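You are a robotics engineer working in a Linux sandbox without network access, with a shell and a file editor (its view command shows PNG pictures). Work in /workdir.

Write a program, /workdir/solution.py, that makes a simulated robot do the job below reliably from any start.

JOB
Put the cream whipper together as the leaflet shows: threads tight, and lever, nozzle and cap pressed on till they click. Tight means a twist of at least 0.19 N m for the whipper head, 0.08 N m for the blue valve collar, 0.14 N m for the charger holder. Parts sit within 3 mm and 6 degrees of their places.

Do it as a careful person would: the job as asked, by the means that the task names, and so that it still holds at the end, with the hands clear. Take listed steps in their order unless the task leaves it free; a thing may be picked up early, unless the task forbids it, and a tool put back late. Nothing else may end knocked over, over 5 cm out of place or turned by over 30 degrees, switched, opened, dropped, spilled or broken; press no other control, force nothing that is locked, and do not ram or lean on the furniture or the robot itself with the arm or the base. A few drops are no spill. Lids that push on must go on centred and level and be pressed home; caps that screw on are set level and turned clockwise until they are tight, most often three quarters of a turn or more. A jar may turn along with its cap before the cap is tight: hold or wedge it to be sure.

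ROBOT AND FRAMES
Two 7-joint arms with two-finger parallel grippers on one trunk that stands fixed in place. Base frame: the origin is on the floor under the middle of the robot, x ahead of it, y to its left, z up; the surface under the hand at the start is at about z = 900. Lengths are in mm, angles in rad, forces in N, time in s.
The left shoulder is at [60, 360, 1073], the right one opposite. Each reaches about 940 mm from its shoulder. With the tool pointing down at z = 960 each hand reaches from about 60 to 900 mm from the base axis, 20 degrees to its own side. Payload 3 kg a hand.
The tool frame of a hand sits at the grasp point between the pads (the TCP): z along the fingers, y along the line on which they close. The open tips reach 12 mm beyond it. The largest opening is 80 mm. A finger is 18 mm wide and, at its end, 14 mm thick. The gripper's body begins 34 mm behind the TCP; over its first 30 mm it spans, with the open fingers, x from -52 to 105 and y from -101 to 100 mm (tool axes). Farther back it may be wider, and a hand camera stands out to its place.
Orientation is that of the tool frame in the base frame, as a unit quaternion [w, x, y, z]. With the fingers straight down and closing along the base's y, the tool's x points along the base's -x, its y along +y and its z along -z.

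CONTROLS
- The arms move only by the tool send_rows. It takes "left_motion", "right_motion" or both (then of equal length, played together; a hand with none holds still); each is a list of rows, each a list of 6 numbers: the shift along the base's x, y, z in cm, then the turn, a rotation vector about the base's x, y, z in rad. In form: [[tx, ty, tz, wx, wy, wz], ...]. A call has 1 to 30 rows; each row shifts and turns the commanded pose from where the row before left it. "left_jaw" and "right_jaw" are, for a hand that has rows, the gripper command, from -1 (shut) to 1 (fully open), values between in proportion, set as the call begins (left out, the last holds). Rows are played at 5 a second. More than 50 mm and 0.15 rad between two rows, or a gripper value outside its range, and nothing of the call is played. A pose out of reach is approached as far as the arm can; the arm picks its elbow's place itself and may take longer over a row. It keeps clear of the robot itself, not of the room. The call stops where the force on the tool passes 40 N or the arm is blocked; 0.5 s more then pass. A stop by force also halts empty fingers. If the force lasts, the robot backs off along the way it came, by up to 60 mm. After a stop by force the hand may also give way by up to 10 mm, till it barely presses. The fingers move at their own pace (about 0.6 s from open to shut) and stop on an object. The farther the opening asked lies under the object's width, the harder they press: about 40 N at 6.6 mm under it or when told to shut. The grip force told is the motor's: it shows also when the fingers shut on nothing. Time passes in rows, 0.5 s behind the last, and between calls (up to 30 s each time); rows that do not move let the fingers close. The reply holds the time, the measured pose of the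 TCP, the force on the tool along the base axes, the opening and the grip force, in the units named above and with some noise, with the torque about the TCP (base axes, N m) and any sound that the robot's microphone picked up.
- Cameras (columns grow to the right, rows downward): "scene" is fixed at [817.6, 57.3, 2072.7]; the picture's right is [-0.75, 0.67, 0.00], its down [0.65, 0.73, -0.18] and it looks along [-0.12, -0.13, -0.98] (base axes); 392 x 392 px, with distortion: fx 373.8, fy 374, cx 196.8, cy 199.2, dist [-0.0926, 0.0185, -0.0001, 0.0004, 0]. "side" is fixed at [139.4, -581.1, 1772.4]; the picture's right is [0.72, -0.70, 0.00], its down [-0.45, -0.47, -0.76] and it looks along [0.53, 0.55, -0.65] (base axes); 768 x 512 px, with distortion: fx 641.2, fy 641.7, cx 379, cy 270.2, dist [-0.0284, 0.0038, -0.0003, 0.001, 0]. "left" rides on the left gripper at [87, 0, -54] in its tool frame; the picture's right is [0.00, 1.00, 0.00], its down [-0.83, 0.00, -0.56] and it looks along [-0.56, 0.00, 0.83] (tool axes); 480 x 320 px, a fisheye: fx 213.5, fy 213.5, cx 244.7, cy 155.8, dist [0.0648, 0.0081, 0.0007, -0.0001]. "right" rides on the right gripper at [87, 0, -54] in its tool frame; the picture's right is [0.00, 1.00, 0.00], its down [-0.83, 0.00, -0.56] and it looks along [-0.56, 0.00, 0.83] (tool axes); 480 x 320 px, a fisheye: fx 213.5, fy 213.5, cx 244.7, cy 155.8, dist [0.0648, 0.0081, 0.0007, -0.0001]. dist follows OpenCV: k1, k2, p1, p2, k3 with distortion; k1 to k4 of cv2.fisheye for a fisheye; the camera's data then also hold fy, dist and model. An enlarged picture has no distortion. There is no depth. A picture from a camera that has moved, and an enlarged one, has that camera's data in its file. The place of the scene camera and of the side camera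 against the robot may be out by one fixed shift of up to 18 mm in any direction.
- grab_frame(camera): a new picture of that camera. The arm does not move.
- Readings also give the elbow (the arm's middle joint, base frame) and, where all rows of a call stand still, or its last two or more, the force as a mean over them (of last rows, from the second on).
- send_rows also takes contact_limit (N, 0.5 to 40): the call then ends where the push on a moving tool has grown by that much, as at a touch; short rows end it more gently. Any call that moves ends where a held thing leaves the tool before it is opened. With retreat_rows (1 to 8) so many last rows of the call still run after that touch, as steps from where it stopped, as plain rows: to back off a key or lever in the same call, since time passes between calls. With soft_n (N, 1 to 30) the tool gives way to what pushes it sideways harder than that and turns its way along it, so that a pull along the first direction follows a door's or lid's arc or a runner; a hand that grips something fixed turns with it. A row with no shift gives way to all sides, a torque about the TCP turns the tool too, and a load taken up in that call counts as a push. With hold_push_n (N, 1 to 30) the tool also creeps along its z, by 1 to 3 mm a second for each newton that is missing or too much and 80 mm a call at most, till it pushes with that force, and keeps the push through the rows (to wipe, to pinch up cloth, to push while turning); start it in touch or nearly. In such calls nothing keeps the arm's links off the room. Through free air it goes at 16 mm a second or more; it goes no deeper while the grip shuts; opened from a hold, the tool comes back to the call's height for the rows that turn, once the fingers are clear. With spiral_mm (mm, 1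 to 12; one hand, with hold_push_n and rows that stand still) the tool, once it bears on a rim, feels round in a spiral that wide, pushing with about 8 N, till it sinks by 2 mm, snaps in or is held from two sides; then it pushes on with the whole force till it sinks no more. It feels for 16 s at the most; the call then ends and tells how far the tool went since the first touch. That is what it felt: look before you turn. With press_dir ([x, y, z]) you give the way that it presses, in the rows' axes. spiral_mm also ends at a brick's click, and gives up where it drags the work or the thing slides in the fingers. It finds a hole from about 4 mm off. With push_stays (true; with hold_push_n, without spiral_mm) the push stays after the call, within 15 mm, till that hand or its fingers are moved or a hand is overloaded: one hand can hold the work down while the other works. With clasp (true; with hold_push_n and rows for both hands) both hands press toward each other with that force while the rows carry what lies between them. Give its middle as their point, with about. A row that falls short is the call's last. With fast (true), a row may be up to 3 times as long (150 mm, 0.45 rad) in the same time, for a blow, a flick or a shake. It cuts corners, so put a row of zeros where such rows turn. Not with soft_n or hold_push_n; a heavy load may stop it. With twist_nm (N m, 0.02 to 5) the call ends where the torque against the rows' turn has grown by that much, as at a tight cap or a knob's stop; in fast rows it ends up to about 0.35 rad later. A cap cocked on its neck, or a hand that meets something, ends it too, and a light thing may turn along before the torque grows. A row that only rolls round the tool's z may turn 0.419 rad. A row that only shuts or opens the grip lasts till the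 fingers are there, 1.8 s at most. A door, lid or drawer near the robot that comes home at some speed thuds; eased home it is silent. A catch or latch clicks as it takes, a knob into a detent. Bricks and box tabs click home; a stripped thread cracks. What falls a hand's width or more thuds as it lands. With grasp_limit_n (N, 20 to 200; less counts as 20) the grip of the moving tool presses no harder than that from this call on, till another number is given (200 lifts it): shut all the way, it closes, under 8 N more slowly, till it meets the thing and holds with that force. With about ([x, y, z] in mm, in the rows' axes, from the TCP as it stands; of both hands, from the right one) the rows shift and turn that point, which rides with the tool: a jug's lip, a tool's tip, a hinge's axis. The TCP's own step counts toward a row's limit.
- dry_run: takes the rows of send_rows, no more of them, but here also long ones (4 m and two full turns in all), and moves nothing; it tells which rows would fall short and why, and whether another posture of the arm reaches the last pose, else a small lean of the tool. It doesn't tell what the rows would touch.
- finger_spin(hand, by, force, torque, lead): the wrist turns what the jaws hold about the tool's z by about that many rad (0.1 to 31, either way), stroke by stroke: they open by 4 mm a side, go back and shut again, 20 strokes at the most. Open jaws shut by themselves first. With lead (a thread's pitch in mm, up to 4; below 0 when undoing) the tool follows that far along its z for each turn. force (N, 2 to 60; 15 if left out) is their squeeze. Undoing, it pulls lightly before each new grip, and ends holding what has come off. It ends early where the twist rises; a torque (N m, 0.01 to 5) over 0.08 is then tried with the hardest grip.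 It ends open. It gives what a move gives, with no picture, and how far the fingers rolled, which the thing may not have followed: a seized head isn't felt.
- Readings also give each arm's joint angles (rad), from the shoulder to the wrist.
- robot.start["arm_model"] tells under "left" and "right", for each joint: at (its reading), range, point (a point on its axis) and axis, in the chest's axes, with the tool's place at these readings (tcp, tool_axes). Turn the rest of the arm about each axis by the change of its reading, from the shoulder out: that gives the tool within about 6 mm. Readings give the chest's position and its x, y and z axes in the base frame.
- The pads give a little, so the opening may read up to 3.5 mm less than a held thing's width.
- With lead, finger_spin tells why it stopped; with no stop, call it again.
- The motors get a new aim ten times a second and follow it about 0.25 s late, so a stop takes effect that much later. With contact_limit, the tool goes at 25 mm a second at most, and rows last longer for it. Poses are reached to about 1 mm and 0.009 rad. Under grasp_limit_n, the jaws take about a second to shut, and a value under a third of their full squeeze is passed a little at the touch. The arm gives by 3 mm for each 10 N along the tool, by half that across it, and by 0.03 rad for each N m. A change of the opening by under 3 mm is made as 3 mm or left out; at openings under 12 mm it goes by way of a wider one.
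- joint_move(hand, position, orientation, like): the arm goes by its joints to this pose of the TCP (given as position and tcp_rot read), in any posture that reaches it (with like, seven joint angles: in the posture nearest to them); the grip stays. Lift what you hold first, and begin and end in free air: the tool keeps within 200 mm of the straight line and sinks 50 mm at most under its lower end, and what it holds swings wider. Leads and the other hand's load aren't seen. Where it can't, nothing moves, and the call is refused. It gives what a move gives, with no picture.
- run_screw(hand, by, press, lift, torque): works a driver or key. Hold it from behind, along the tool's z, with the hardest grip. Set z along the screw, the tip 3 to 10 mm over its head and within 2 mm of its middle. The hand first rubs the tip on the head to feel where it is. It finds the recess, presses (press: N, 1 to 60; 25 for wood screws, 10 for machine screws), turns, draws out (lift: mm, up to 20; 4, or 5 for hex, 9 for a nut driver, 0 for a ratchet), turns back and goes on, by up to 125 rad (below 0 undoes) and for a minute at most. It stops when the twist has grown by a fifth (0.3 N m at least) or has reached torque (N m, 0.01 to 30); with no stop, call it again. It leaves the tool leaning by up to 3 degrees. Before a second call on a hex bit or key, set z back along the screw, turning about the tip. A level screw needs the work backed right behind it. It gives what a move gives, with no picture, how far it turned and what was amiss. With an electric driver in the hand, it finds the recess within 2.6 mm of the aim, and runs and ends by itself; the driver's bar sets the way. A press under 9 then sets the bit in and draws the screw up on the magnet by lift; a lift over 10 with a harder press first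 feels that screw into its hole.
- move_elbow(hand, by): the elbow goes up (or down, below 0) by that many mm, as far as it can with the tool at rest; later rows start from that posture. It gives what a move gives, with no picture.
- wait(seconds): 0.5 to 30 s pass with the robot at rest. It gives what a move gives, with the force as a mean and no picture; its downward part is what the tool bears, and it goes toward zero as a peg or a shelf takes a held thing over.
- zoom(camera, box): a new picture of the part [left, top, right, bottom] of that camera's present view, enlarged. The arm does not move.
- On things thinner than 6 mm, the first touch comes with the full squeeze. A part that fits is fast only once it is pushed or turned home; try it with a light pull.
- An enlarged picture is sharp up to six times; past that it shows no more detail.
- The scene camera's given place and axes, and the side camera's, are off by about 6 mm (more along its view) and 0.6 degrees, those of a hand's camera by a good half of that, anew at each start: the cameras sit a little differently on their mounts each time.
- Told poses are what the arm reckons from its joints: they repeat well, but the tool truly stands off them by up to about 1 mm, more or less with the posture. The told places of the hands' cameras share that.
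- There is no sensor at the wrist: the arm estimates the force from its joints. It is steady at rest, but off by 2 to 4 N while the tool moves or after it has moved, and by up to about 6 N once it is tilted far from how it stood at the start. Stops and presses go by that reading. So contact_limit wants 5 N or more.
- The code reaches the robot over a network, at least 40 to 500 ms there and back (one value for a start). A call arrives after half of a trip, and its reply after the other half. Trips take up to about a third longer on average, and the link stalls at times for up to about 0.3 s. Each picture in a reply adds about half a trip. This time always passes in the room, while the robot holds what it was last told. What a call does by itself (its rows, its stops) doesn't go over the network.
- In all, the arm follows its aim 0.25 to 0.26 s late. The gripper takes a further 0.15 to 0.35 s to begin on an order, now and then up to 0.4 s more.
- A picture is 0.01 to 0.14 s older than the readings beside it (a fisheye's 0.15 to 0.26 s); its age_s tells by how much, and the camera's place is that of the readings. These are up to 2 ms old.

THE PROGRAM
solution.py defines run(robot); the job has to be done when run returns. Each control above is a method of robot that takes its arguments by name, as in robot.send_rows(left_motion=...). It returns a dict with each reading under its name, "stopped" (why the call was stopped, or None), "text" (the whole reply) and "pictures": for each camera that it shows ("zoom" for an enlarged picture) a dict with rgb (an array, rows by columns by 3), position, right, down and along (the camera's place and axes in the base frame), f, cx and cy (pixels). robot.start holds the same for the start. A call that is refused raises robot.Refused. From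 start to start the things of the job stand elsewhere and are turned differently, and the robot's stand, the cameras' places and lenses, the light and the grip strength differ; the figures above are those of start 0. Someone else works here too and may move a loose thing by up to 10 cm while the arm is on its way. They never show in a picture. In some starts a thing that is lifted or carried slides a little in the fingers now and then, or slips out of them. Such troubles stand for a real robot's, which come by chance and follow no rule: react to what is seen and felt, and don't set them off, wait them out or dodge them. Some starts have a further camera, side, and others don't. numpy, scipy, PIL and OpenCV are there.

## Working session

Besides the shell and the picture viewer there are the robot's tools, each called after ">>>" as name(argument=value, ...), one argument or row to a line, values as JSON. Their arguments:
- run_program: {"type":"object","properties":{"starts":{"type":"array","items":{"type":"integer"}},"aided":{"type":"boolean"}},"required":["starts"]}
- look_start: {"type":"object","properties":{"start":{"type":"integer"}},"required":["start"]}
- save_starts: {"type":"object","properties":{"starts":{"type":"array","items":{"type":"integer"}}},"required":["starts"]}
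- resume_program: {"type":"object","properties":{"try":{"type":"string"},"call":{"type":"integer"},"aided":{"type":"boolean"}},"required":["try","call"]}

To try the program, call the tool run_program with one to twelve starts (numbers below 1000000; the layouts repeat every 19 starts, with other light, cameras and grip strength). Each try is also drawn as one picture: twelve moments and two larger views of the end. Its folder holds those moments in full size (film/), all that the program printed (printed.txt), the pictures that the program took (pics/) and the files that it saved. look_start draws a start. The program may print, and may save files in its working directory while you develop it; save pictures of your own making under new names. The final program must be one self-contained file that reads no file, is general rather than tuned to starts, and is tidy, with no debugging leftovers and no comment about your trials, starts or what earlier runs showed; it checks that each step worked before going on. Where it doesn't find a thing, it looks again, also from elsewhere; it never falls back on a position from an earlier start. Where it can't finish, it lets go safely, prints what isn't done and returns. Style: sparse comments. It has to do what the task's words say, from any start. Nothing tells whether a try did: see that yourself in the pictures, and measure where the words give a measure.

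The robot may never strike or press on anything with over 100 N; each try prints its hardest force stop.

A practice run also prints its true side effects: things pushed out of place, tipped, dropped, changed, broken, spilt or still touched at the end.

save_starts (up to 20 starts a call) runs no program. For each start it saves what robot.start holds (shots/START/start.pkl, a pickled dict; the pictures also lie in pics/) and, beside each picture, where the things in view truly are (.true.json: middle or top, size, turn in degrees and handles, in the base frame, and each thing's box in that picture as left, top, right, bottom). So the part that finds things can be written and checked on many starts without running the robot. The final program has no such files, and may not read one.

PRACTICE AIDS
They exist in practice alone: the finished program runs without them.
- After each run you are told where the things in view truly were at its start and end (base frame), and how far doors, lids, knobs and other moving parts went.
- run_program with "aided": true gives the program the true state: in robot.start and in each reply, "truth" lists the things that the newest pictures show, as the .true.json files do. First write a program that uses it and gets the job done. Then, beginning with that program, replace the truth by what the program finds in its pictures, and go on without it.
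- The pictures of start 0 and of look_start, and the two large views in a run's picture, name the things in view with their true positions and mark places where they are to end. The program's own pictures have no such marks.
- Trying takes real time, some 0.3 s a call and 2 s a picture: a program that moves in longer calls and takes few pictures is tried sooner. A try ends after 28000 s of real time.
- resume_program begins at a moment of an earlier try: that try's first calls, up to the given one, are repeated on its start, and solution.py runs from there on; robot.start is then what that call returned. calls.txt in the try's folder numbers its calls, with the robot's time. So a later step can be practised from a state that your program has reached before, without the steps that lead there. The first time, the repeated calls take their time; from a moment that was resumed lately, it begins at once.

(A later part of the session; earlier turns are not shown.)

View /workdir/tmp/m.png

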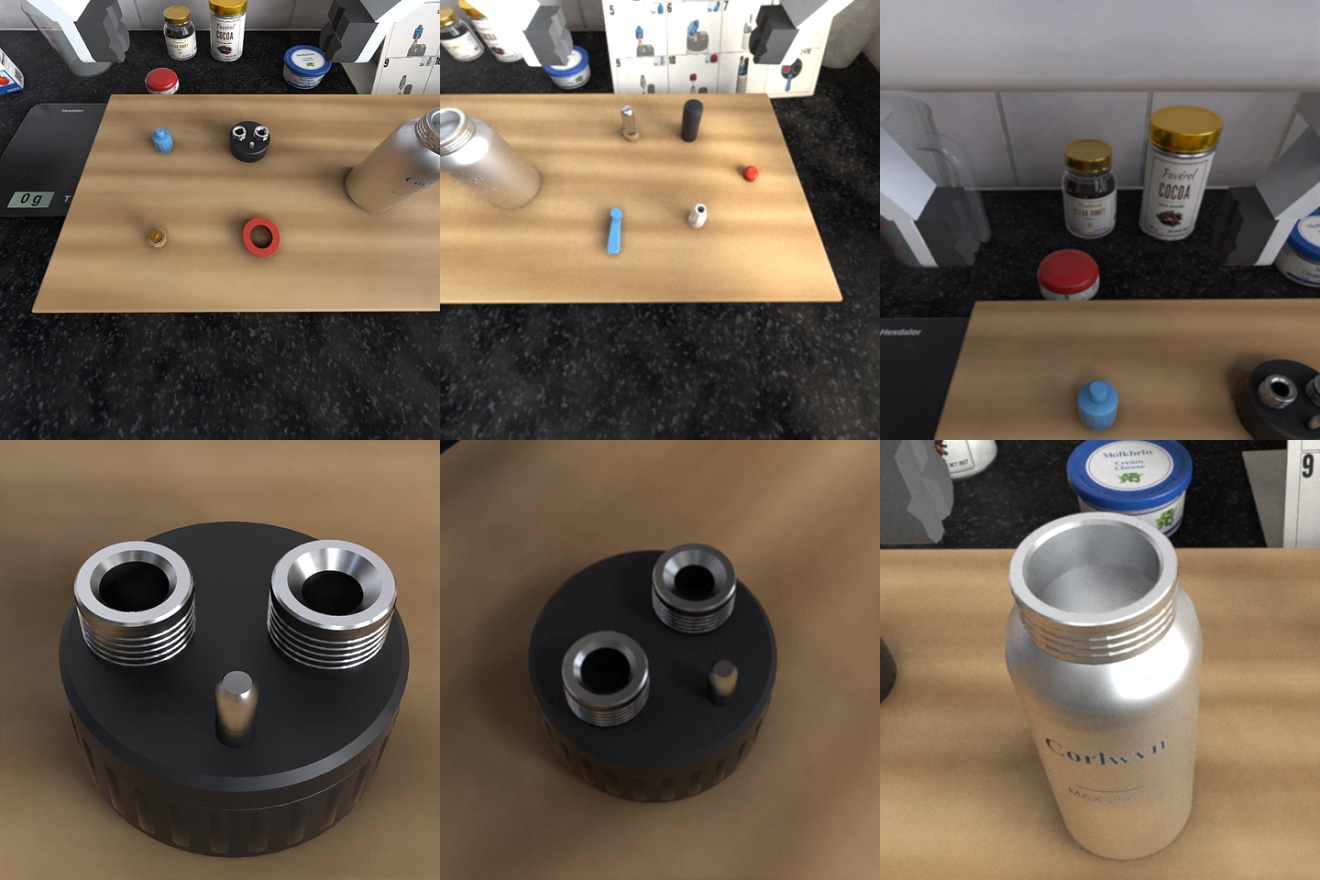

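```bash
cd /workdir && ls && cat base0.py && cat kin.py
```

```text
base0.py
exp2.py
exp_base.py
exp_head.py
kin.py
mont.py
pics
runs
shapefit.py
shots
solution.py
start0
tmp
import numpy as np, pickle
from scipy.spatial.transform import Rotation as Rot
np.set_printoptions(precision=3,suppress=True,linewidth=200)
def q2R(q): return Rot.from_quat([q[1],q[2],q[3],q[0]]).as_matrix()
def Rz(d): return Rot.from_euler('z',d,degrees=True).as_matrix()
def Ry(d): return Rot.from_euler('y',d,degrees=True).as_matrix()
def Rx(d): return Rot.from_euler('x',d,degrees=True).as_matrix()
class B:
    def __init__(s,robot):
        s.r=robot; s.last=robot.start; s.log=[]
    def pose(s,h): return np.array(s.last[h+'_position']), q2R(s.last[h+'_tcp_rot'])
    def go(s,h,p,R,step=40,**k):
        p0,R0=s.pose(h); d=np.array(p)-p0; w=Rot.from_matrix(R@R0.T).as_rotvec()
        n=int(max(1,np.ceil(np.linalg.norm(d)/step),np.ceil(np.linalg.norm(w)/0.14)))
        s.last=s.r.send_rows(**{h+'_motion':[list(d/n/10)+list(w/n)]*n+[[0]*6]},**k)
        if s.last['stopped']: print('STOP',s.last['stopped'])
        return s.last
    def zoom(s,h,box,tag):
        z=s.r.zoom(camera=h,box=[float(v) for v in box])['pictures']['zoom']
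        s.log.append(dict(tag=tag,hand=h,pic=z,p=s.last.get(h+'_position'),q=s.last.get(h+'_tcp_rot'),j=s.last.get(h+'_joint angles'),o=s.last.get(h+'_opening'),box=box))
    def save(s): pickle.dump(s.log,open('log.pkl','wb'))
DOWN=np.array([[-1,0,0],[0,1,0],[0,0,-1.]])
CAM=np.array([87,0,-54.]); ALONG=np.array([-0.5613,0,0.8276])
from base0 import *
class Kin:
    def __init__(s,start,h):
        m=start['arm_model'][h]; s.at=np.array(m['at']); s.rng=np.array(m['range']); o=np.array(start['chest position'])
        s.pt=np.array(m['point'])+o; s.ax=np.array(m['axis']); s.tcp=np.array(m['tcp'])+o; s.R=np.array(m['tool_axes']).T
    def fk(s,q):
        R=np.eye(3); t=np.zeros(3); P=[];A=[]
        for i in range(7):
            P.append(R@s.pt[i]+t); A.append(R@s.ax[i])
            Q=Rot.from_rotvec(s.ax[i]*(q[i]-s.at[i])).as_matrix(); t=t+R@(s.pt[i]-Q@s.pt[i]); R=R@Q
        return R@s.tcp+t,R@s.R,np.array(P),np.array(A)
    def ik(s,p,R,q):
        q=np.array(q,float)
        for it in range(120):
            p0,R0,P,A=s.fk(q); e=np.r_[(p-p0)/300,Rot.from_matrix(R@R0.T).as_rotvec()]
            J=np.vstack([np.cross(A,p0-P).T/300,A.T]); Ji=J.T@np.linalg.inv(J@J.T+1e-3*np.eye(6))
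            u=(q-s.rng.mean(1))/(np.ptp(s.rng,axis=1)/2)
            d=Ji@e-(0.3 if it<100 else 0)*(np.eye(7)-Ji@J)@(u**5); q=np.clip(q+d*min(1,0.3/abs(d).max()),s.rng[:,0],s.rng[:,1])
        return q,np.linalg.norm(e)
SIDE=np.array([[0,0,1],[0,-1,0],[1,0,0.]])
if __name__=='__main__':
    st=pickle.load(open('shots/0/start.pkl','rb')); np.set_printoptions(precision=2)
    for h in('right','left'):
        k=Kin(st,h)
        for b in((660,40),(660,-160),(710,-160)):
          for psi in (-15,0,15):
            R=Rz(psi if h=='right' else -psi)@SIDE
            for q5 in(-2,):
                q,e=k.ik(np.array([*b,1012]),R,[0.3,0.5,0.2,1.9,q5,1.0,0.5])
                P=k.fk(q)[2]; print(h,b,psi,q,round(e,3),'elbow',P[3].round(),'wrist',P[4].round())
```

```bash
cd /workdir && cat exp_base.py && cat exp2.py && cat shapefit.py && cat solution.py
```

```text
import numpy as np, pickle
from scipy.spatial.transform import Rotation as Rot
np.set_printoptions(precision=3,suppress=True,linewidth=200)
def q2R(q): return Rot.from_quat([q[1],q[2],q[3],q[0]]).as_matrix()
def Rz(d): return Rot.from_euler('z',d,degrees=True).as_matrix()
def Ry(d): return Rot.from_euler('y',d,degrees=True).as_matrix()
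def Rx(d): return Rot.from_euler('x',d,degrees=True).as_matrix()
class B:
    def __init__(s,robot):
        s.r=robot; s.last=robot.start; s.log=[]
    def pose(s,h): return np.array(s.last[h+'_position']), q2R(s.last[h+'_tcp_rot'])
    def go(s,h,p,R,step=40,**k):
        p0,R0=s.pose(h); d=np.array(p)-p0; w=Rot.from_matrix(R@R0.T).as_rotvec()
        n=int(max(1,np.ceil(np.linalg.norm(d)/step),np.ceil(np.linalg.norm(w)/0.14)))
        s.last=s.r.send_rows(**{h+'_motion':[list(d/n/10)+list(w/n)]*n+[[0]*6]},**k)
        if s.last['stopped']: print('STOP',s.last['stopped'])
        return s.last
    def zoom(s,h,box,tag):
        z=s.r.zoom(camera=h,box=[float(v) for v in box])['pictures']['zoom']
        s.log.append(dict(tag=tag,hand=h,pic=z,p=s.last.get(h+'_position'),q=s.last.get(h+'_tcp_rot'),j=s.last.get(h+'_joint angles'),o=s.last.get(h+'_opening'),box=box))
    def save(s): pickle.dump(s.log,open('log.pkl','wb'))
DOWN=np.array([[-1,0,0],[0,1,0],[0,0,-1.]])
CAM=np.array([87,0,-54.]); ALONG=np.array([-0.5613,0,0.8276])
class Kin:
    def __init__(s,start,h):
        m=start['arm_model'][h]; s.at=np.array(m['at']); s.rng=np.array(m['range']); o=np.array(start['chest position'])
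        s.pt=np.array(m['point'])+o; s.ax=np.array(m['axis']); s.tcp=np.array(m['tcp'])+o; s.R=np.array(m['tool_axes']).T
    def fk(s,q):
        R=np.eye(3); t=np.zeros(3); P=[];A=[]
        for i in range(7):
            P.append(R@s.pt[i]+t); A.append(R@s.ax[i])
            Q=Rot.from_rotvec(s.ax[i]*(q[i]-s.at[i])).as_matrix(); t=t+R@(s.pt[i]-Q@s.pt[i]); R=R@Q
        return R@s.tcp+t,R@s.R,np.array(P),np.array(A)
    def ik(s,p,R,q):
        q=np.array(q,float)
        for it in range(120):
            p0,R0,P,A=s.fk(q); e=np.r_[(p-p0)/300,Rot.from_matrix(R@R0.T).as_rotvec()]
            J=np.vstack([np.cross(A,p0-P).T/300,A.T]); Ji=J.T@np.linalg.inv(J@J.T+1e-3*np.eye(6))
            u=(q-s.rng.mean(1))/(np.ptp(s.rng,axis=1)/2)
            d=Ji@e-(0.3 if it<100 else 0)*(np.eye(7)-Ji@J)@(u**5); q=np.clip(q+d*min(1,0.3/abs(d).max()),s.rng[:,0],s.rng[:,1])
        return q,np.linalg.norm(e)
SIDE=np.array([[0,0,1],[0,-1,0],[1,0,0.]])
def show(b,h,tag=''):
    r=b.last
    extra=[l for l in r['text'].split('\n') if not any(l.startswith(k) for k in ('clock','left_','right_','chest','left joints','right joints'))]
    R=b.pose(h)[1]
    print(tag,r['clock'],r[h+'_position'],'yaw %.1f'%np.degrees(np.arctan2(-R[0,1],R[1,1])),'F',r[h+'_force'],'T',r[h+'_ft_torque'],'o',r[h+'_opening'],r[h+'_finger_force'],extra)
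def tr(robot,*names,cam='side'):
    r=robot.grab_frame(camera=cam)
    for t in r['truth']:
        if any(t['name'].endswith(n) for n in names): print('   TRUE',t['name'],t['centre'],t['yaw'],t['tilt'],t['foot_top_z'])
def rows(b,h,rs,**k):
    b.last=b.r.send_rows(**{h+'_motion':[[float(v) for v in r] for r in rs]},**k); return b.last
def jaw(b,h,w,**k): return rows(b,h,[[0]*6],**{h+'_jaw':w/40-1},**k)
def sidezoom(robot,P,half=64,cam='side'):
    c=robot.start['pictures'][cam]; d=np.array(P)-c['position']; z=d@c['along']
    u=d@c['right']/z*c['f']+c['cx']; v=d@c['down']/z*c['f']+c['cy']
    r=robot.zoom(camera=cam,box=[u-half,v-half*2/3,u+half,v+half*2/3]); return r
def trz(robot,P,*names,half=70):
    r=sidezoom(robot,P,half)
    for t in r['truth']:
        if any(t['name'].endswith(n) for n in names): print('   TRUE',t['name'],t['centre'],t['yaw'],t['tilt'],t['foot_top_z'])
LOG=open('log.txt','w')
def say(*a): print(*a,file=LOG,flush=True)
class C:
    def __init__(s,robot):
        s.r=robot; s.last=robot.start; s.cmd={h:s.pose(h) for h in('left','right')}
    def pose(s,h): return np.array(s.last[h+'_position']), q2R(s.last[h+'_tcp_rot'])
    def send(s,h,rs,**k):
        rs=np.array(rs,float)
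        if 'w' in k: k[h+'_jaw']=min(1,k.pop('w')/40-1)
        s.last=s.r.send_rows(**{h+'_motion':(rs*[.1,.1,.1,1,1,1]).tolist()},**k)
        p,R=s.cmd[h]
        for r in rs: p=p+r[:3]; R=Rot.from_rotvec(r[3:]).as_matrix()@R
        s.cmd[h]=(p,R)
        if s.last['stopped'] or 'hold_push_n' in k: s.cmd[h]=s.pose(h)
        if 'out of reach' in s.last['text'] or 'stops so far' in s.last['text']: s.show(h,'BAD'); raise Abort()
        if s.last['stopped'] and 'left the tool' in s.last['stopped']: say('DROP',s.last['clock'],s.pose(h)[0]); raise Drop()
    def go(s,h,p,R,step=45,pre=0,**k):
        p0,R0=s.cmd[h]; d=np.array(p)-p0; w=Rot.from_matrix(R@R0.T).as_rotvec()
        n=int(max(1,np.ceil(np.linalg.norm(d)/step),np.ceil(np.linalg.norm(w)/0.14)))
        s.send(h,[[0]*6]*pre+[list(d/n)+list(w/n)]*n,**k)
    def T(s,n): return [t for t in s.last['truth'] if t['name'].endswith(n)][0]
    def P(s,n): t=s.T(n); return np.array([*t['centre'][:2],t['foot_top_z'][0]])
    def show(s,h,tag,*names):
        r=s.last; R=s.pose(h)[1]
        extra=[l[:200] for l in r['text'].split('\n') if not any(l.startswith(k) for k in ('clock','left_','right_','chest','left joints','right joints'))]
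        extra=[e.split(';')[0].replace('the force on the tool changed by as much as was asked','force') if e.startswith('stopped in') else e for e in extra]
        say(tag,r['clock'],r[h+'_position'],'yaw %.0f'%np.degrees(np.arctan2(-R[0,1],R[1,1])),'F',r[h+'_force'],'Tz',r[h+'_ft_torque'][2],'o',r[h+'_opening'],r[h+'_finger_force'],*['| %s %d,%d,%d y%d t%d'%(n,*s.P(n),s.T(n)['yaw'],s.T(n)['tilt']) for n in names],*extra)
class Drop(Exception): pass
class Abort(Exception): pass
def D(yaw): return Rz(yaw)@DOWN
def pick(c,h,n,dz,w,shut=0,off=0,top=1150):
    for i in range(3):
        try:
            g=c.P(n)+[off,0,0]; z=964+dz
            c.go(h,[min(g[0],640),g[1],max(z+60,min(1250,c.cmd[h][0][2]))],DOWN,w=w+16); c.go(h,[g[0],g[1],z+40],DOWN)
            g=c.P(n)+[off,0,0]; c.go(h,[g[0],g[1],z+35],DOWN); c.go(h,[g[0],g[1],z],DOWN,step=10)
            c.send(h,[[0]*6],w=shut); c.show(h,'picked',n)
            c.go(h,[g[0],g[1],z+20],DOWN,step=10); c.go(h,[min(g[0],640),g[1],1060+dz],DOWN); c.go(h,[min(g[0],640),g[1],top+dz],DOWN)
            if c.P(n)[2]<1000: raise Abort()
            return
        except Drop:
            c.last=c.r.wait(seconds=1); c.show(h,'dropped',n)
            if c.T(n)['tilt']>10: raise
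def over(c,h,n,xy,foot,yaw,off=0):
    c.go(h,[*xy,c.cmd[h][0][2]],D(yaw))
    d=c.pose(h)[0]-c.P(n); c.go(h,[*xy,foot+d[2]],D(yaw)); c.show(h,'over',n)
    c.r.zoom(camera=h,box=[175,140,315,280])
def hold(c,h,xy):
    k=Kin(c.r.start,h); q,e=k.ik(np.array([xy[0]-90,xy[1],1060]),SIDE,[0.3,0.5,0.2,1.9,-2,1.0,0.5]); x,y,z,w=Rot.from_matrix(SIDE).as_quat()
    c.last=c.r.joint_move(hand=h,position=[xy[0]-150,xy[1],1150],orientation=[w,x,y,z],like=list(q)); c.cmd[h]=(np.array([xy[0]-150,xy[1],1150.]),SIDE)
    c.go(h,[xy[0]-70,xy[1],1019],SIDE,w=80); c.go(h,[xy[0]-2,xy[1],1019],SIDE,step=15); c.send(h,[[0]*6],w=0); c.show(h,'held','bottle')
def spot(c,x,y):
    th=c.T('head')['yaw']+90
    return (c.P('head')+Rz(th)@[x,y,0])[:2],th
def touch(c,h,n,mm,f=6): c.send(h,[[0,0,-2,0,0,0]]*(mm//2),contact_limit=f); c.show(h,'touch',n)
def screw(c,h,n,xy,w,a0,a1,lead,tw):
    z=c.pose(h)[0][2]-0.5
    for i in range(16):
        a=np.radians(a1-a0); m=int(np.ceil(abs(a)/0.3))
        c.send(h,[[0]*6]+[[0,0,0,0,0,a/m]]*m,twist_nm=tw,w=0); c.show(h,'turn',n,'bottle')
        if c.last['stopped']: break
        if c.last[h+'_opening']<5: raise Abort()
        c.send(h,[[0]*6]+[[0,0,0,0,0,-a/m]]*m,w=w+8)
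def leave(c,h,n,w,z=1240):
    c.send(h,[[0]*6],w=w); c.show(h,'open',n); c.go(h,[*c.cmd[h][0][:2],z],c.cmd[h][1]); c.show(h,'left',n)

def part1(c):
    h='left'; B=c.P('bottle')[:2]
    pick(c,h,'gasket',15,43,shut=27); hold(c,'right',B); B=np.array([B[0]-75,0])
    c.go('right',c.cmd['right'][0]+[0,0,3],SIDE); c.go('right',[B[0]-2,c.cmd['right'][0][1],1022],SIDE,step=20); c.go('right',[B[0]-2,B[1],1022],SIDE,step=20); c.go('right',[B[0]-2,B[1],1018.5],SIDE); c.show('right','slid','bottle')
    B=c.P('bottle')[:2]
    over(c,h,'gasket',B,1120,0); touch(c,h,'gasket',30); leave(c,h,'gasket',56,1170)
    pick(c,h,'head',21,58); over(c,h,'head',B,1115,47); touch(c,h,'head',30)
    screw(c,h,'head',B,58,47,-47,3,0.25)
    c.last=c.r.wait(seconds=0.5); c.show(h,'rest','head')
    for tw in (0.25,0.35):
        c.send(h,[[0]*6],w=66); c.show(h,'opened','head'); c.go(h,c.cmd[h][0],D(20)); c.send(h,[[0]*6]+[[0,0,0,0,0,-0.04]]*25,twist_nm=tw,w=0); c.show(h,'tight%g'%tw,'head','bottle')
    leave(c,h,'head',70,1170)
    pick(c,h,'valve',27,12); V,th=spot(c,7.3,15.4); over(c,h,'valve',V,1140,0); touch(c,h,'valve',34); leave(c,h,'valve',24,1180)
    pick(c,h,'collar',26,25); over(c,h,'collar',V,1150,60); touch(c,h,'collar',40)
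    for i in range(2):
        c.last=c.r.finger_spin(hand=h,by=20,force=20,torque=0.12,lead=2); c.cmd[h]=c.pose(h); c.show(h,'spin','collar','head')
    leave(c,h,'collar',36,1190)
from base0 import *
import cv2
from scipy.optimize import least_squares
from scipy.ndimage import map_coordinates, gaussian_filter
L=pickle.load(open('runs/004_start0/log.pkl','rb'))
A=np.linspace(0,2*np.pi,48,endpoint=False)
def lathe(prof,x=0,y=0): return np.vstack([np.c_[x+r*np.cos(A),y+r*np.sin(A),np.full(48,z)] for r,z in prof])
P0={
'red gasket':[15.5,16.2,8,21.5,11],
'brass valve':[10,9,6,12.5,24,4.5,25.5],
'blue valve collar':[12.4,26,10,28,5,36.5,4,38],
'whipper head':[28.8,22,26,25,9,15,7,37,9.5,15,7,3,18,34,2,36],
'blue lever':[6,12,5,16,4,7,9,40,44,4],
'white nozzle':[9.4,12,9,24,5.8,44],
'red nozzle cap':[9.5,13,6,16],
'charger holder':[13,13.2,66,12,69,7,72],
'cream charger':[11,12,7,14,9,20,59,7.5,63,3,65.5],
'whipper bottle':[30,108,28,114,22,120,21.7,138],
}
def shape(n,p):
    if n=='red gasket': return [lathe([(p[0],0),(p[1],p[2])]),lathe([(p[3],p[2]),(p[3],p[4])])]
    if n=='brass valve': return [lathe([(p[0],0),(p[0],p[1])]),lathe([(p[2],p[3]),(p[2],p[4]),(p[5],p[6])])]
    if n=='blue valve collar': return [lathe([(p[0],0),(p[0],p[1]),(p[2],p[3])]),lathe([(p[4],p[3]),(p[4],p[5]),(p[6],p[7])])]
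    if n=='whipper head': return [lathe([(p[0],0),(p[0],p[1]),(p[2],p[3])]),lathe([(p[4],p[3]),(p[4],p[7])],p[6],p[5]),lathe([(p[8],p[3]),(p[8],p[7])],p[10],-p[9]),lathe([(p[11],p[3]),(p[11],p[13]),(p[14],p[15])],-p[12],0)]
    if n=='blue lever': return [lathe([(p[0],0),(p[0],p[1]),(p[2],p[3])]),np.array([[x,s*y,z] for x,y in((-4,p[4]),(-p[7],p[5]),(-p[8],p[9])) for s in(-1,1) for z in (0,p[6])])]
    if n=='white nozzle': return [lathe([(p[0],0),(p[0],p[1]),(p[2],p[3]),(p[4],p[5])])]
    if n=='red nozzle cap': return [lathe([(p[0],0),(p[0],p[1]),(p[2],p[3])])]
    if n=='charger holder': return [lathe([(p[0],0),(p[1],p[2]),(p[3],p[4]),(p[5],p[6])])]
    if n=='cream charger': return [lathe([(p[0],0),(p[0],p[1])]),lathe([(p[2],p[3]),(p[4],p[5]),(p[4],p[6]),(p[7],p[8]),(p[9],p[10])])]
    if n=='whipper bottle': return [lathe([(p[0],0),(p[0],p[1]),(p[2],p[3]),(p[4],p[5])]),lathe([(p[6],p[5]),(p[6],p[7])])]
TRUE={'red gasket':(600,190),'brass valve':(600,310),'blue valve collar':(730,320),'whipper head':(730,195),'blue lever':(620,-100),'white nozzle':(615,-200),'red nozzle cap':(675,-280),'charger holder':(745,-200),'cream charger':(745,-110),'whipper bottle':(660,40)}
def cam(e,c,d):
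    p=e['pic']; R=np.c_[p['right'],p['down'],p['along']]
    return R@Rot.from_rotvec(c[3:]/100).as_matrix(), p['position']+R@c[:3]+d
def proj(e,Rt,P):
    q=(P-Rt[1])@Rt[0]; p=e['pic']; return q[:,:2]/q[:,2:]*p['f']+[p['cx'],p['cy']]
names=list(P0); off={}; x=[0.]*12
for n in names: off[n]=len(x); x+=P0[n]
V=[e for e in L if e['tag']!='finger']
for e in V:
    if e['tag']=='cal': e['n']='red gasket' if e['hand']=='left' else 'blue lever'
    else: e['n']=e['tag']
    e['img']=gaussian_filter(e['pic']['rgb'].astype(np.float32),(0.8,0.8,0)); e['o']=len(x); x+=[0,0,0]
x=np.array(x,float); x0=x.copy()
def pieces(n,x): return [q+[*TRUE[n],964] for q in shape(n,x[off[n]:off[n]+len(P0[n])])]
def camx(e,x): return cam(e,x[:6] if e['hand']=='left' else x[6:12],x[e['o']:e['o']+3])
def assoc(e,x,reach,shift):
    Rt=camx(e,x); pcs=pieces(e['n'],x); uv=[proj(e,Rt,q).astype(np.float32) for q in pcs]
    hs=[cv2.convexHull(u,returnPoints=False)[:,0] for u in uv]; out=[]
    base=np.cumsum([0]+[len(q) for q in pcs])
    for k,(u,h) in enumerate(zip(uv,hs)):
        a=u[h]; b=u[np.roll(h,-1)]; ln=np.linalg.norm(b-a,axis=1); s=np.r_[0,np.cumsum(ln)]
        t=np.arange(0,s[-1]-0.01,4.); i=np.searchsorted(s,t,'right')-1; fr=(t-s[i])/ln[i]
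        pt=a[i]+(b[i]-a[i])*fr[:,None]; d=(b-a)[i]/ln[i,None]; n=np.c_[d[:,1],-d[:,0]]
        ok=np.ones(len(t),bool)
        for m in range(len(uv)):
            if m==k or (m==0 and e['n'] in('whipper head','brass valve','cream charger')): continue
            ok&=np.array([cv2.pointPolygonTest(uv[m][hs[m]],(float(p[0]),float(p[1])),True)<-2 for p in pt])
        out.append(np.c_[base[k]+h[i],base[k]+np.roll(h,-1)[i],fr,pt,n][ok])
    o=np.vstack(out); pt=o[:,3:5]; n=o[:,5:7]
    def grad(q,n):
        f=lambda q: np.stack([map_coordinates(e['img'][...,c],[q[...,1],q[...,0]],order=1,mode='nearest') for c in range(3)],-1)
        g=f(q+0.7*n)-f(q-0.7*n); m=g.mean(-1,keepdims=True); return np.linalg.norm((g-m)*2+m,axis=-1)
    if shift:
        S=np.array([(a,b) for a in range(-shift,shift+1) for b in range(-shift,shift+1)])
        sc=np.minimum(grad(pt[None]+S[:,None],n[None]),25).mean(1); pt=pt+S[sc.argmax()]
    ts=np.arange(-reach,reach+.01,0.25); g=grad(pt[:,None]+ts[None,:,None]*n[:,None],n[:,None])
    k=g.argmax(1); ok=(k>0)&(k<len(ts)-1)&(g.max(1)>8)
    o[:,3:5]=pt+ts[k][:,None]*n
    return o[ok]
def res_view(e,x):
    P=np.vstack(pieces(e['n'],x)); o=e['as']; Q=P[o[:,0].astype(int)]*(1-o[:,2:3])+P[o[:,1].astype(int)]*o[:,2:3]
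    return ((proj(e,camx(e,x),Q)-o[:,3:5])*o[:,5:7]).sum(1)
if __name__=='__main__':
    sig=np.ones(len(x))*1.0; sig[:12]=[5,5,5,1,1,1]*2; sig[V[0]['o']:]=0.1
    for it,(reach,shift) in enumerate([(5,30),(5,8),(4,5),(3,0),(2.5,0),(2.5,0)]):
        for e in V: e['as']=assoc(e,x,reach,shift)
        for k in range(4):
            H=np.diag(1/sig**2); g=(x-x0)/sig**2
            for e in V:
                idx=list(range(0,6) if e['hand']=='left' else range(6,12))+list(range(off[e['n']],off[e['n']]+len(P0[e['n']])))+list(range(e['o'],e['o']+3))
                r=res_view(e,x); J=[]
                for i in idx:
                    y=x.copy(); y[i]+=1e-3; J.append((res_view(e,y)-r)/1e-3)
                J=np.array(J).T; w=0.2/(1+(r/(1.0 if k or it else 30))**2)
                H[np.ix_(idx,idx)]+=J.T@(J*w[:,None]); g[idx]+=J.T@(w*r)
            x-=np.linalg.solve(H,g)
        print(it,np.median(np.abs(np.concatenate([res_view(e,x) for e in V]))),x[:12])
    np.set_printoptions(precision=2)
    for n in names: print(n,x[off[n]:off[n]+len(P0[n])])
    for e in V[::2]:
        R=q2R(e['q']); print(e['n'][-7:],x[e['o']:e['o']+3],e['pic']['position']-e['p']-R@[86.6,0,-53.7],round(np.median(abs(res_view(e,x))),2))
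    pickle.dump(x,open('tmp/x.pkl','wb'))
import numpy as np, pickle
from scipy.spatial.transform import Rotation as Rot
np.set_printoptions(precision=3,suppress=True,linewidth=200)
def q2R(q): return Rot.from_quat([q[1],q[2],q[3],q[0]]).as_matrix()
def Rz(d): return Rot.from_euler('z',d,degrees=True).as_matrix()
def Ry(d): return Rot.from_euler('y',d,degrees=True).as_matrix()
def Rx(d): return Rot.from_euler('x',d,degrees=True).as_matrix()
class B:
    def __init__(s,robot):
        s.r=robot; s.last=robot.start; s.log=[]
    def pose(s,h): return np.array(s.last[h+'_position']), q2R(s.last[h+'_tcp_rot'])
    def go(s,h,p,R,step=40,**k):
        p0,R0=s.pose(h); d=np.array(p)-p0; w=Rot.from_matrix(R@R0.T).as_rotvec()
        n=int(max(1,np.ceil(np.linalg.norm(d)/step),np.ceil(np.linalg.norm(w)/0.14)))
        s.last=s.r.send_rows(**{h+'_motion':[list(d/n/10)+list(w/n)]*n+[[0]*6]},**k)
        if s.last['stopped']: print('STOP',s.last['stopped'])
        return s.last
    def zoom(s,h,box,tag):
        z=s.r.zoom(camera=h,box=[float(v) for v in box])['pictures']['zoom']
        s.log.append(dict(tag=tag,hand=h,pic=z,p=s.last.get(h+'_position'),q=s.last.get(h+'_tcp_rot'),j=s.last.get(h+'_joint angles'),o=s.last.get(h+'_opening'),box=box))
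    def save(s): pickle.dump(s.log,open('log.pkl','wb'))
DOWN=np.array([[-1,0,0],[0,1,0],[0,0,-1.]])
CAM=np.array([87,0,-54.]); ALONG=np.array([-0.5613,0,0.8276])
class Kin:
    def __init__(s,start,h):
        m=start['arm_model'][h]; s.at=np.array(m['at']); s.rng=np.array(m['range']); o=np.array(start['chest position'])
        s.pt=np.array(m['point'])+o; s.ax=np.array(m['axis']); s.tcp=np.array(m['tcp'])+o; s.R=np.array(m['tool_axes']).T
    def fk(s,q):
        R=np.eye(3); t=np.zeros(3); P=[];A=[]
        for i in range(7):
            P.append(R@s.pt[i]+t); A.append(R@s.ax[i])
            Q=Rot.from_rotvec(s.ax[i]*(q[i]-s.at[i])).as_matrix(); t=t+R@(s.pt[i]-Q@s.pt[i]); R=R@Q
        return R@s.tcp+t,R@s.R,np.array(P),np.array(A)
    def ik(s,p,R,q):
        q=np.array(q,float)
        for it in range(120):
            p0,R0,P,A=s.fk(q); e=np.r_[(p-p0)/300,Rot.from_matrix(R@R0.T).as_rotvec()]
            J=np.vstack([np.cross(A,p0-P).T/300,A.T]); Ji=J.T@np.linalg.inv(J@J.T+1e-3*np.eye(6))
            u=(q-s.rng.mean(1))/(np.ptp(s.rng,axis=1)/2)
            d=Ji@e-(0.3 if it<100 else 0)*(np.eye(7)-Ji@J)@(u**5); q=np.clip(q+d*min(1,0.3/abs(d).max()),s.rng[:,0],s.rng[:,1])
        return q,np.linalg.norm(e)
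SIDE=np.array([[0,0,1],[0,-1,0],[1,0,0.]])
def show(b,h,tag=''):
    r=b.last
    extra=[l for l in r['text'].split('\n') if not any(l.startswith(k) for k in ('clock','left_','right_','chest','left joints','right joints'))]
    R=b.pose(h)[1]
    print(tag,r['clock'],r[h+'_position'],'yaw %.1f'%np.degrees(np.arctan2(-R[0,1],R[1,1])),'F',r[h+'_force'],'T',r[h+'_ft_torque'],'o',r[h+'_opening'],r[h+'_finger_force'],extra)
def tr(robot,*names,cam='side'):
    r=robot.grab_frame(camera=cam)
    for t in r['truth']:
        if any(t['name'].endswith(n) for n in names): print('   TRUE',t['name'],t['centre'],t['yaw'],t['tilt'],t['foot_top_z'])
def rows(b,h,rs,**k):
    b.last=b.r.send_rows(**{h+'_motion':[[float(v) for v in r] for r in rs]},**k); return b.last
def jaw(b,h,w,**k): return rows(b,h,[[0]*6],**{h+'_jaw':w/40-1},**k)
def sidezoom(robot,P,half=64,cam='side'):
    c=robot.start['pictures'][cam]; d=np.array(P)-c['position']; z=d@c['along']
    u=d@c['right']/z*c['f']+c['cx']; v=d@c['down']/z*c['f']+c['cy']
    r=robot.zoom(camera=cam,box=[u-half,v-half*2/3,u+half,v+half*2/3]); return r
def trz(robot,P,*names,half=70):
    r=sidezoom(robot,P,half)
    for t in r['truth']:
        if any(t['name'].endswith(n) for n in names): print('   TRUE',t['name'],t['centre'],t['yaw'],t['tilt'],t['foot_top_z'])
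def run(robot):
    b=B(robot); H=('left','right')
    cmd={h:b.pose(h) for h in H}
    T={}
    def upd(r):
        for t in r['truth']: T[t['name'].split()[-1]]=np.array(t['centre'])
    upd(robot.start)
    def both(goals,**k):
        ds={h:(np.array(p)-cmd[h][0],Rot.from_matrix(R@cmd[h][1].T).as_rotvec()) for h,(p,R) in goals.items()}
        n=int(max(max(1,np.ceil(np.linalg.norm(d)/45),np.ceil(np.linalg.norm(w)/0.14)) for d,w in ds.values()))
        b.last=robot.send_rows(**{h+'_motion':[list(d/n/10)+list(w/n)]*n+[[0]*6] for h,(d,w) in ds.items()},**k); upd(b.last)
        for h,(p,R) in goals.items(): cmd[h]=(np.array(p,float),R)
        if b.last['stopped'] or 'out of reach' in b.last['text']:
            print(b.last['stopped'],'reach',goals)
            for h in H: cmd[h]=b.pose(h)
    def shot(h,n,half,tag,P=None):
        p,R=b.pose(h); d=R.T@((T[n] if P is None else P)-p)-CAM
        q=np.array([d[1],d@[-0.8276,0,-0.5613],d@ALONG]); r=np.hypot(q[0],q[1]); th=np.arctan2(r,q[2]); uv=q[:2]/max(r,1e-6)*213.5*th*(1+0.0648*th**2)+[244.7,155.8]
        b.zoom(h,[max(0,uv[0]-half),max(0,uv[1]-half),min(480,uv[0]+half),min(320,uv[1]+half)],tag); b.log[-1].update(n=n,true=T[n].copy(),all=dict(T))
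    bx,by=T['bottle'][:2]
    both({'left':([bx-35,by+195,1210],DOWN),'right':([bx-35,by-195,1210],DOWN)})
    for h in H:
        b.zoom(h,[95,5,395,205],'survey'); b.log[-1].update(all=dict(T))
    N={'left':'collar','right':'cap'}
    for z,yaws in ((1110,(-60,0,60)),(1030,(60,0,-60))):
        for y in yaws:
            both({h:([*T[N[h]][:2],z],Rz(y)@DOWN) for h in H})
            for h in H:
                shot(h,N[h],40,'cal%d'%z)
                if y==0: b.zoom(h,[120,190,370,280],'finger')
    for l,r,zl,zr in (('valve','nozzle',1020,1035),('gasket','lever',1015,1015),('head','holder',1035,1065),('head','charger',1085,1060)):
        both({h:([*cmd[h][0][:2],1075],DOWN) for h in H})
        both({'left':([*T[l][:2],1075],DOWN),'right':([*T[r][:2],1075],DOWN)})
        for y in (0,50):
            both({'left':([*T[l][:2],zl],Rz(-y)@DOWN),'right':([*T[r][:2],zr],Rz(y)@DOWN)})
            shot('left',l,60 if l in('head','gasket') else 40,'hover'); shot('right',r,60,'hover')
    both({'left':([bx-35,by+300,1200],DOWN),'right':([bx-35,by-195,1170],DOWN)})
    for y in (0,40):
        both({'right':([bx-30,by-20,1150],Rz(y)@DOWN)}); shot('right','bottle',75,'hover',T['bottle']+[0,0,30])
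    b.save()
```

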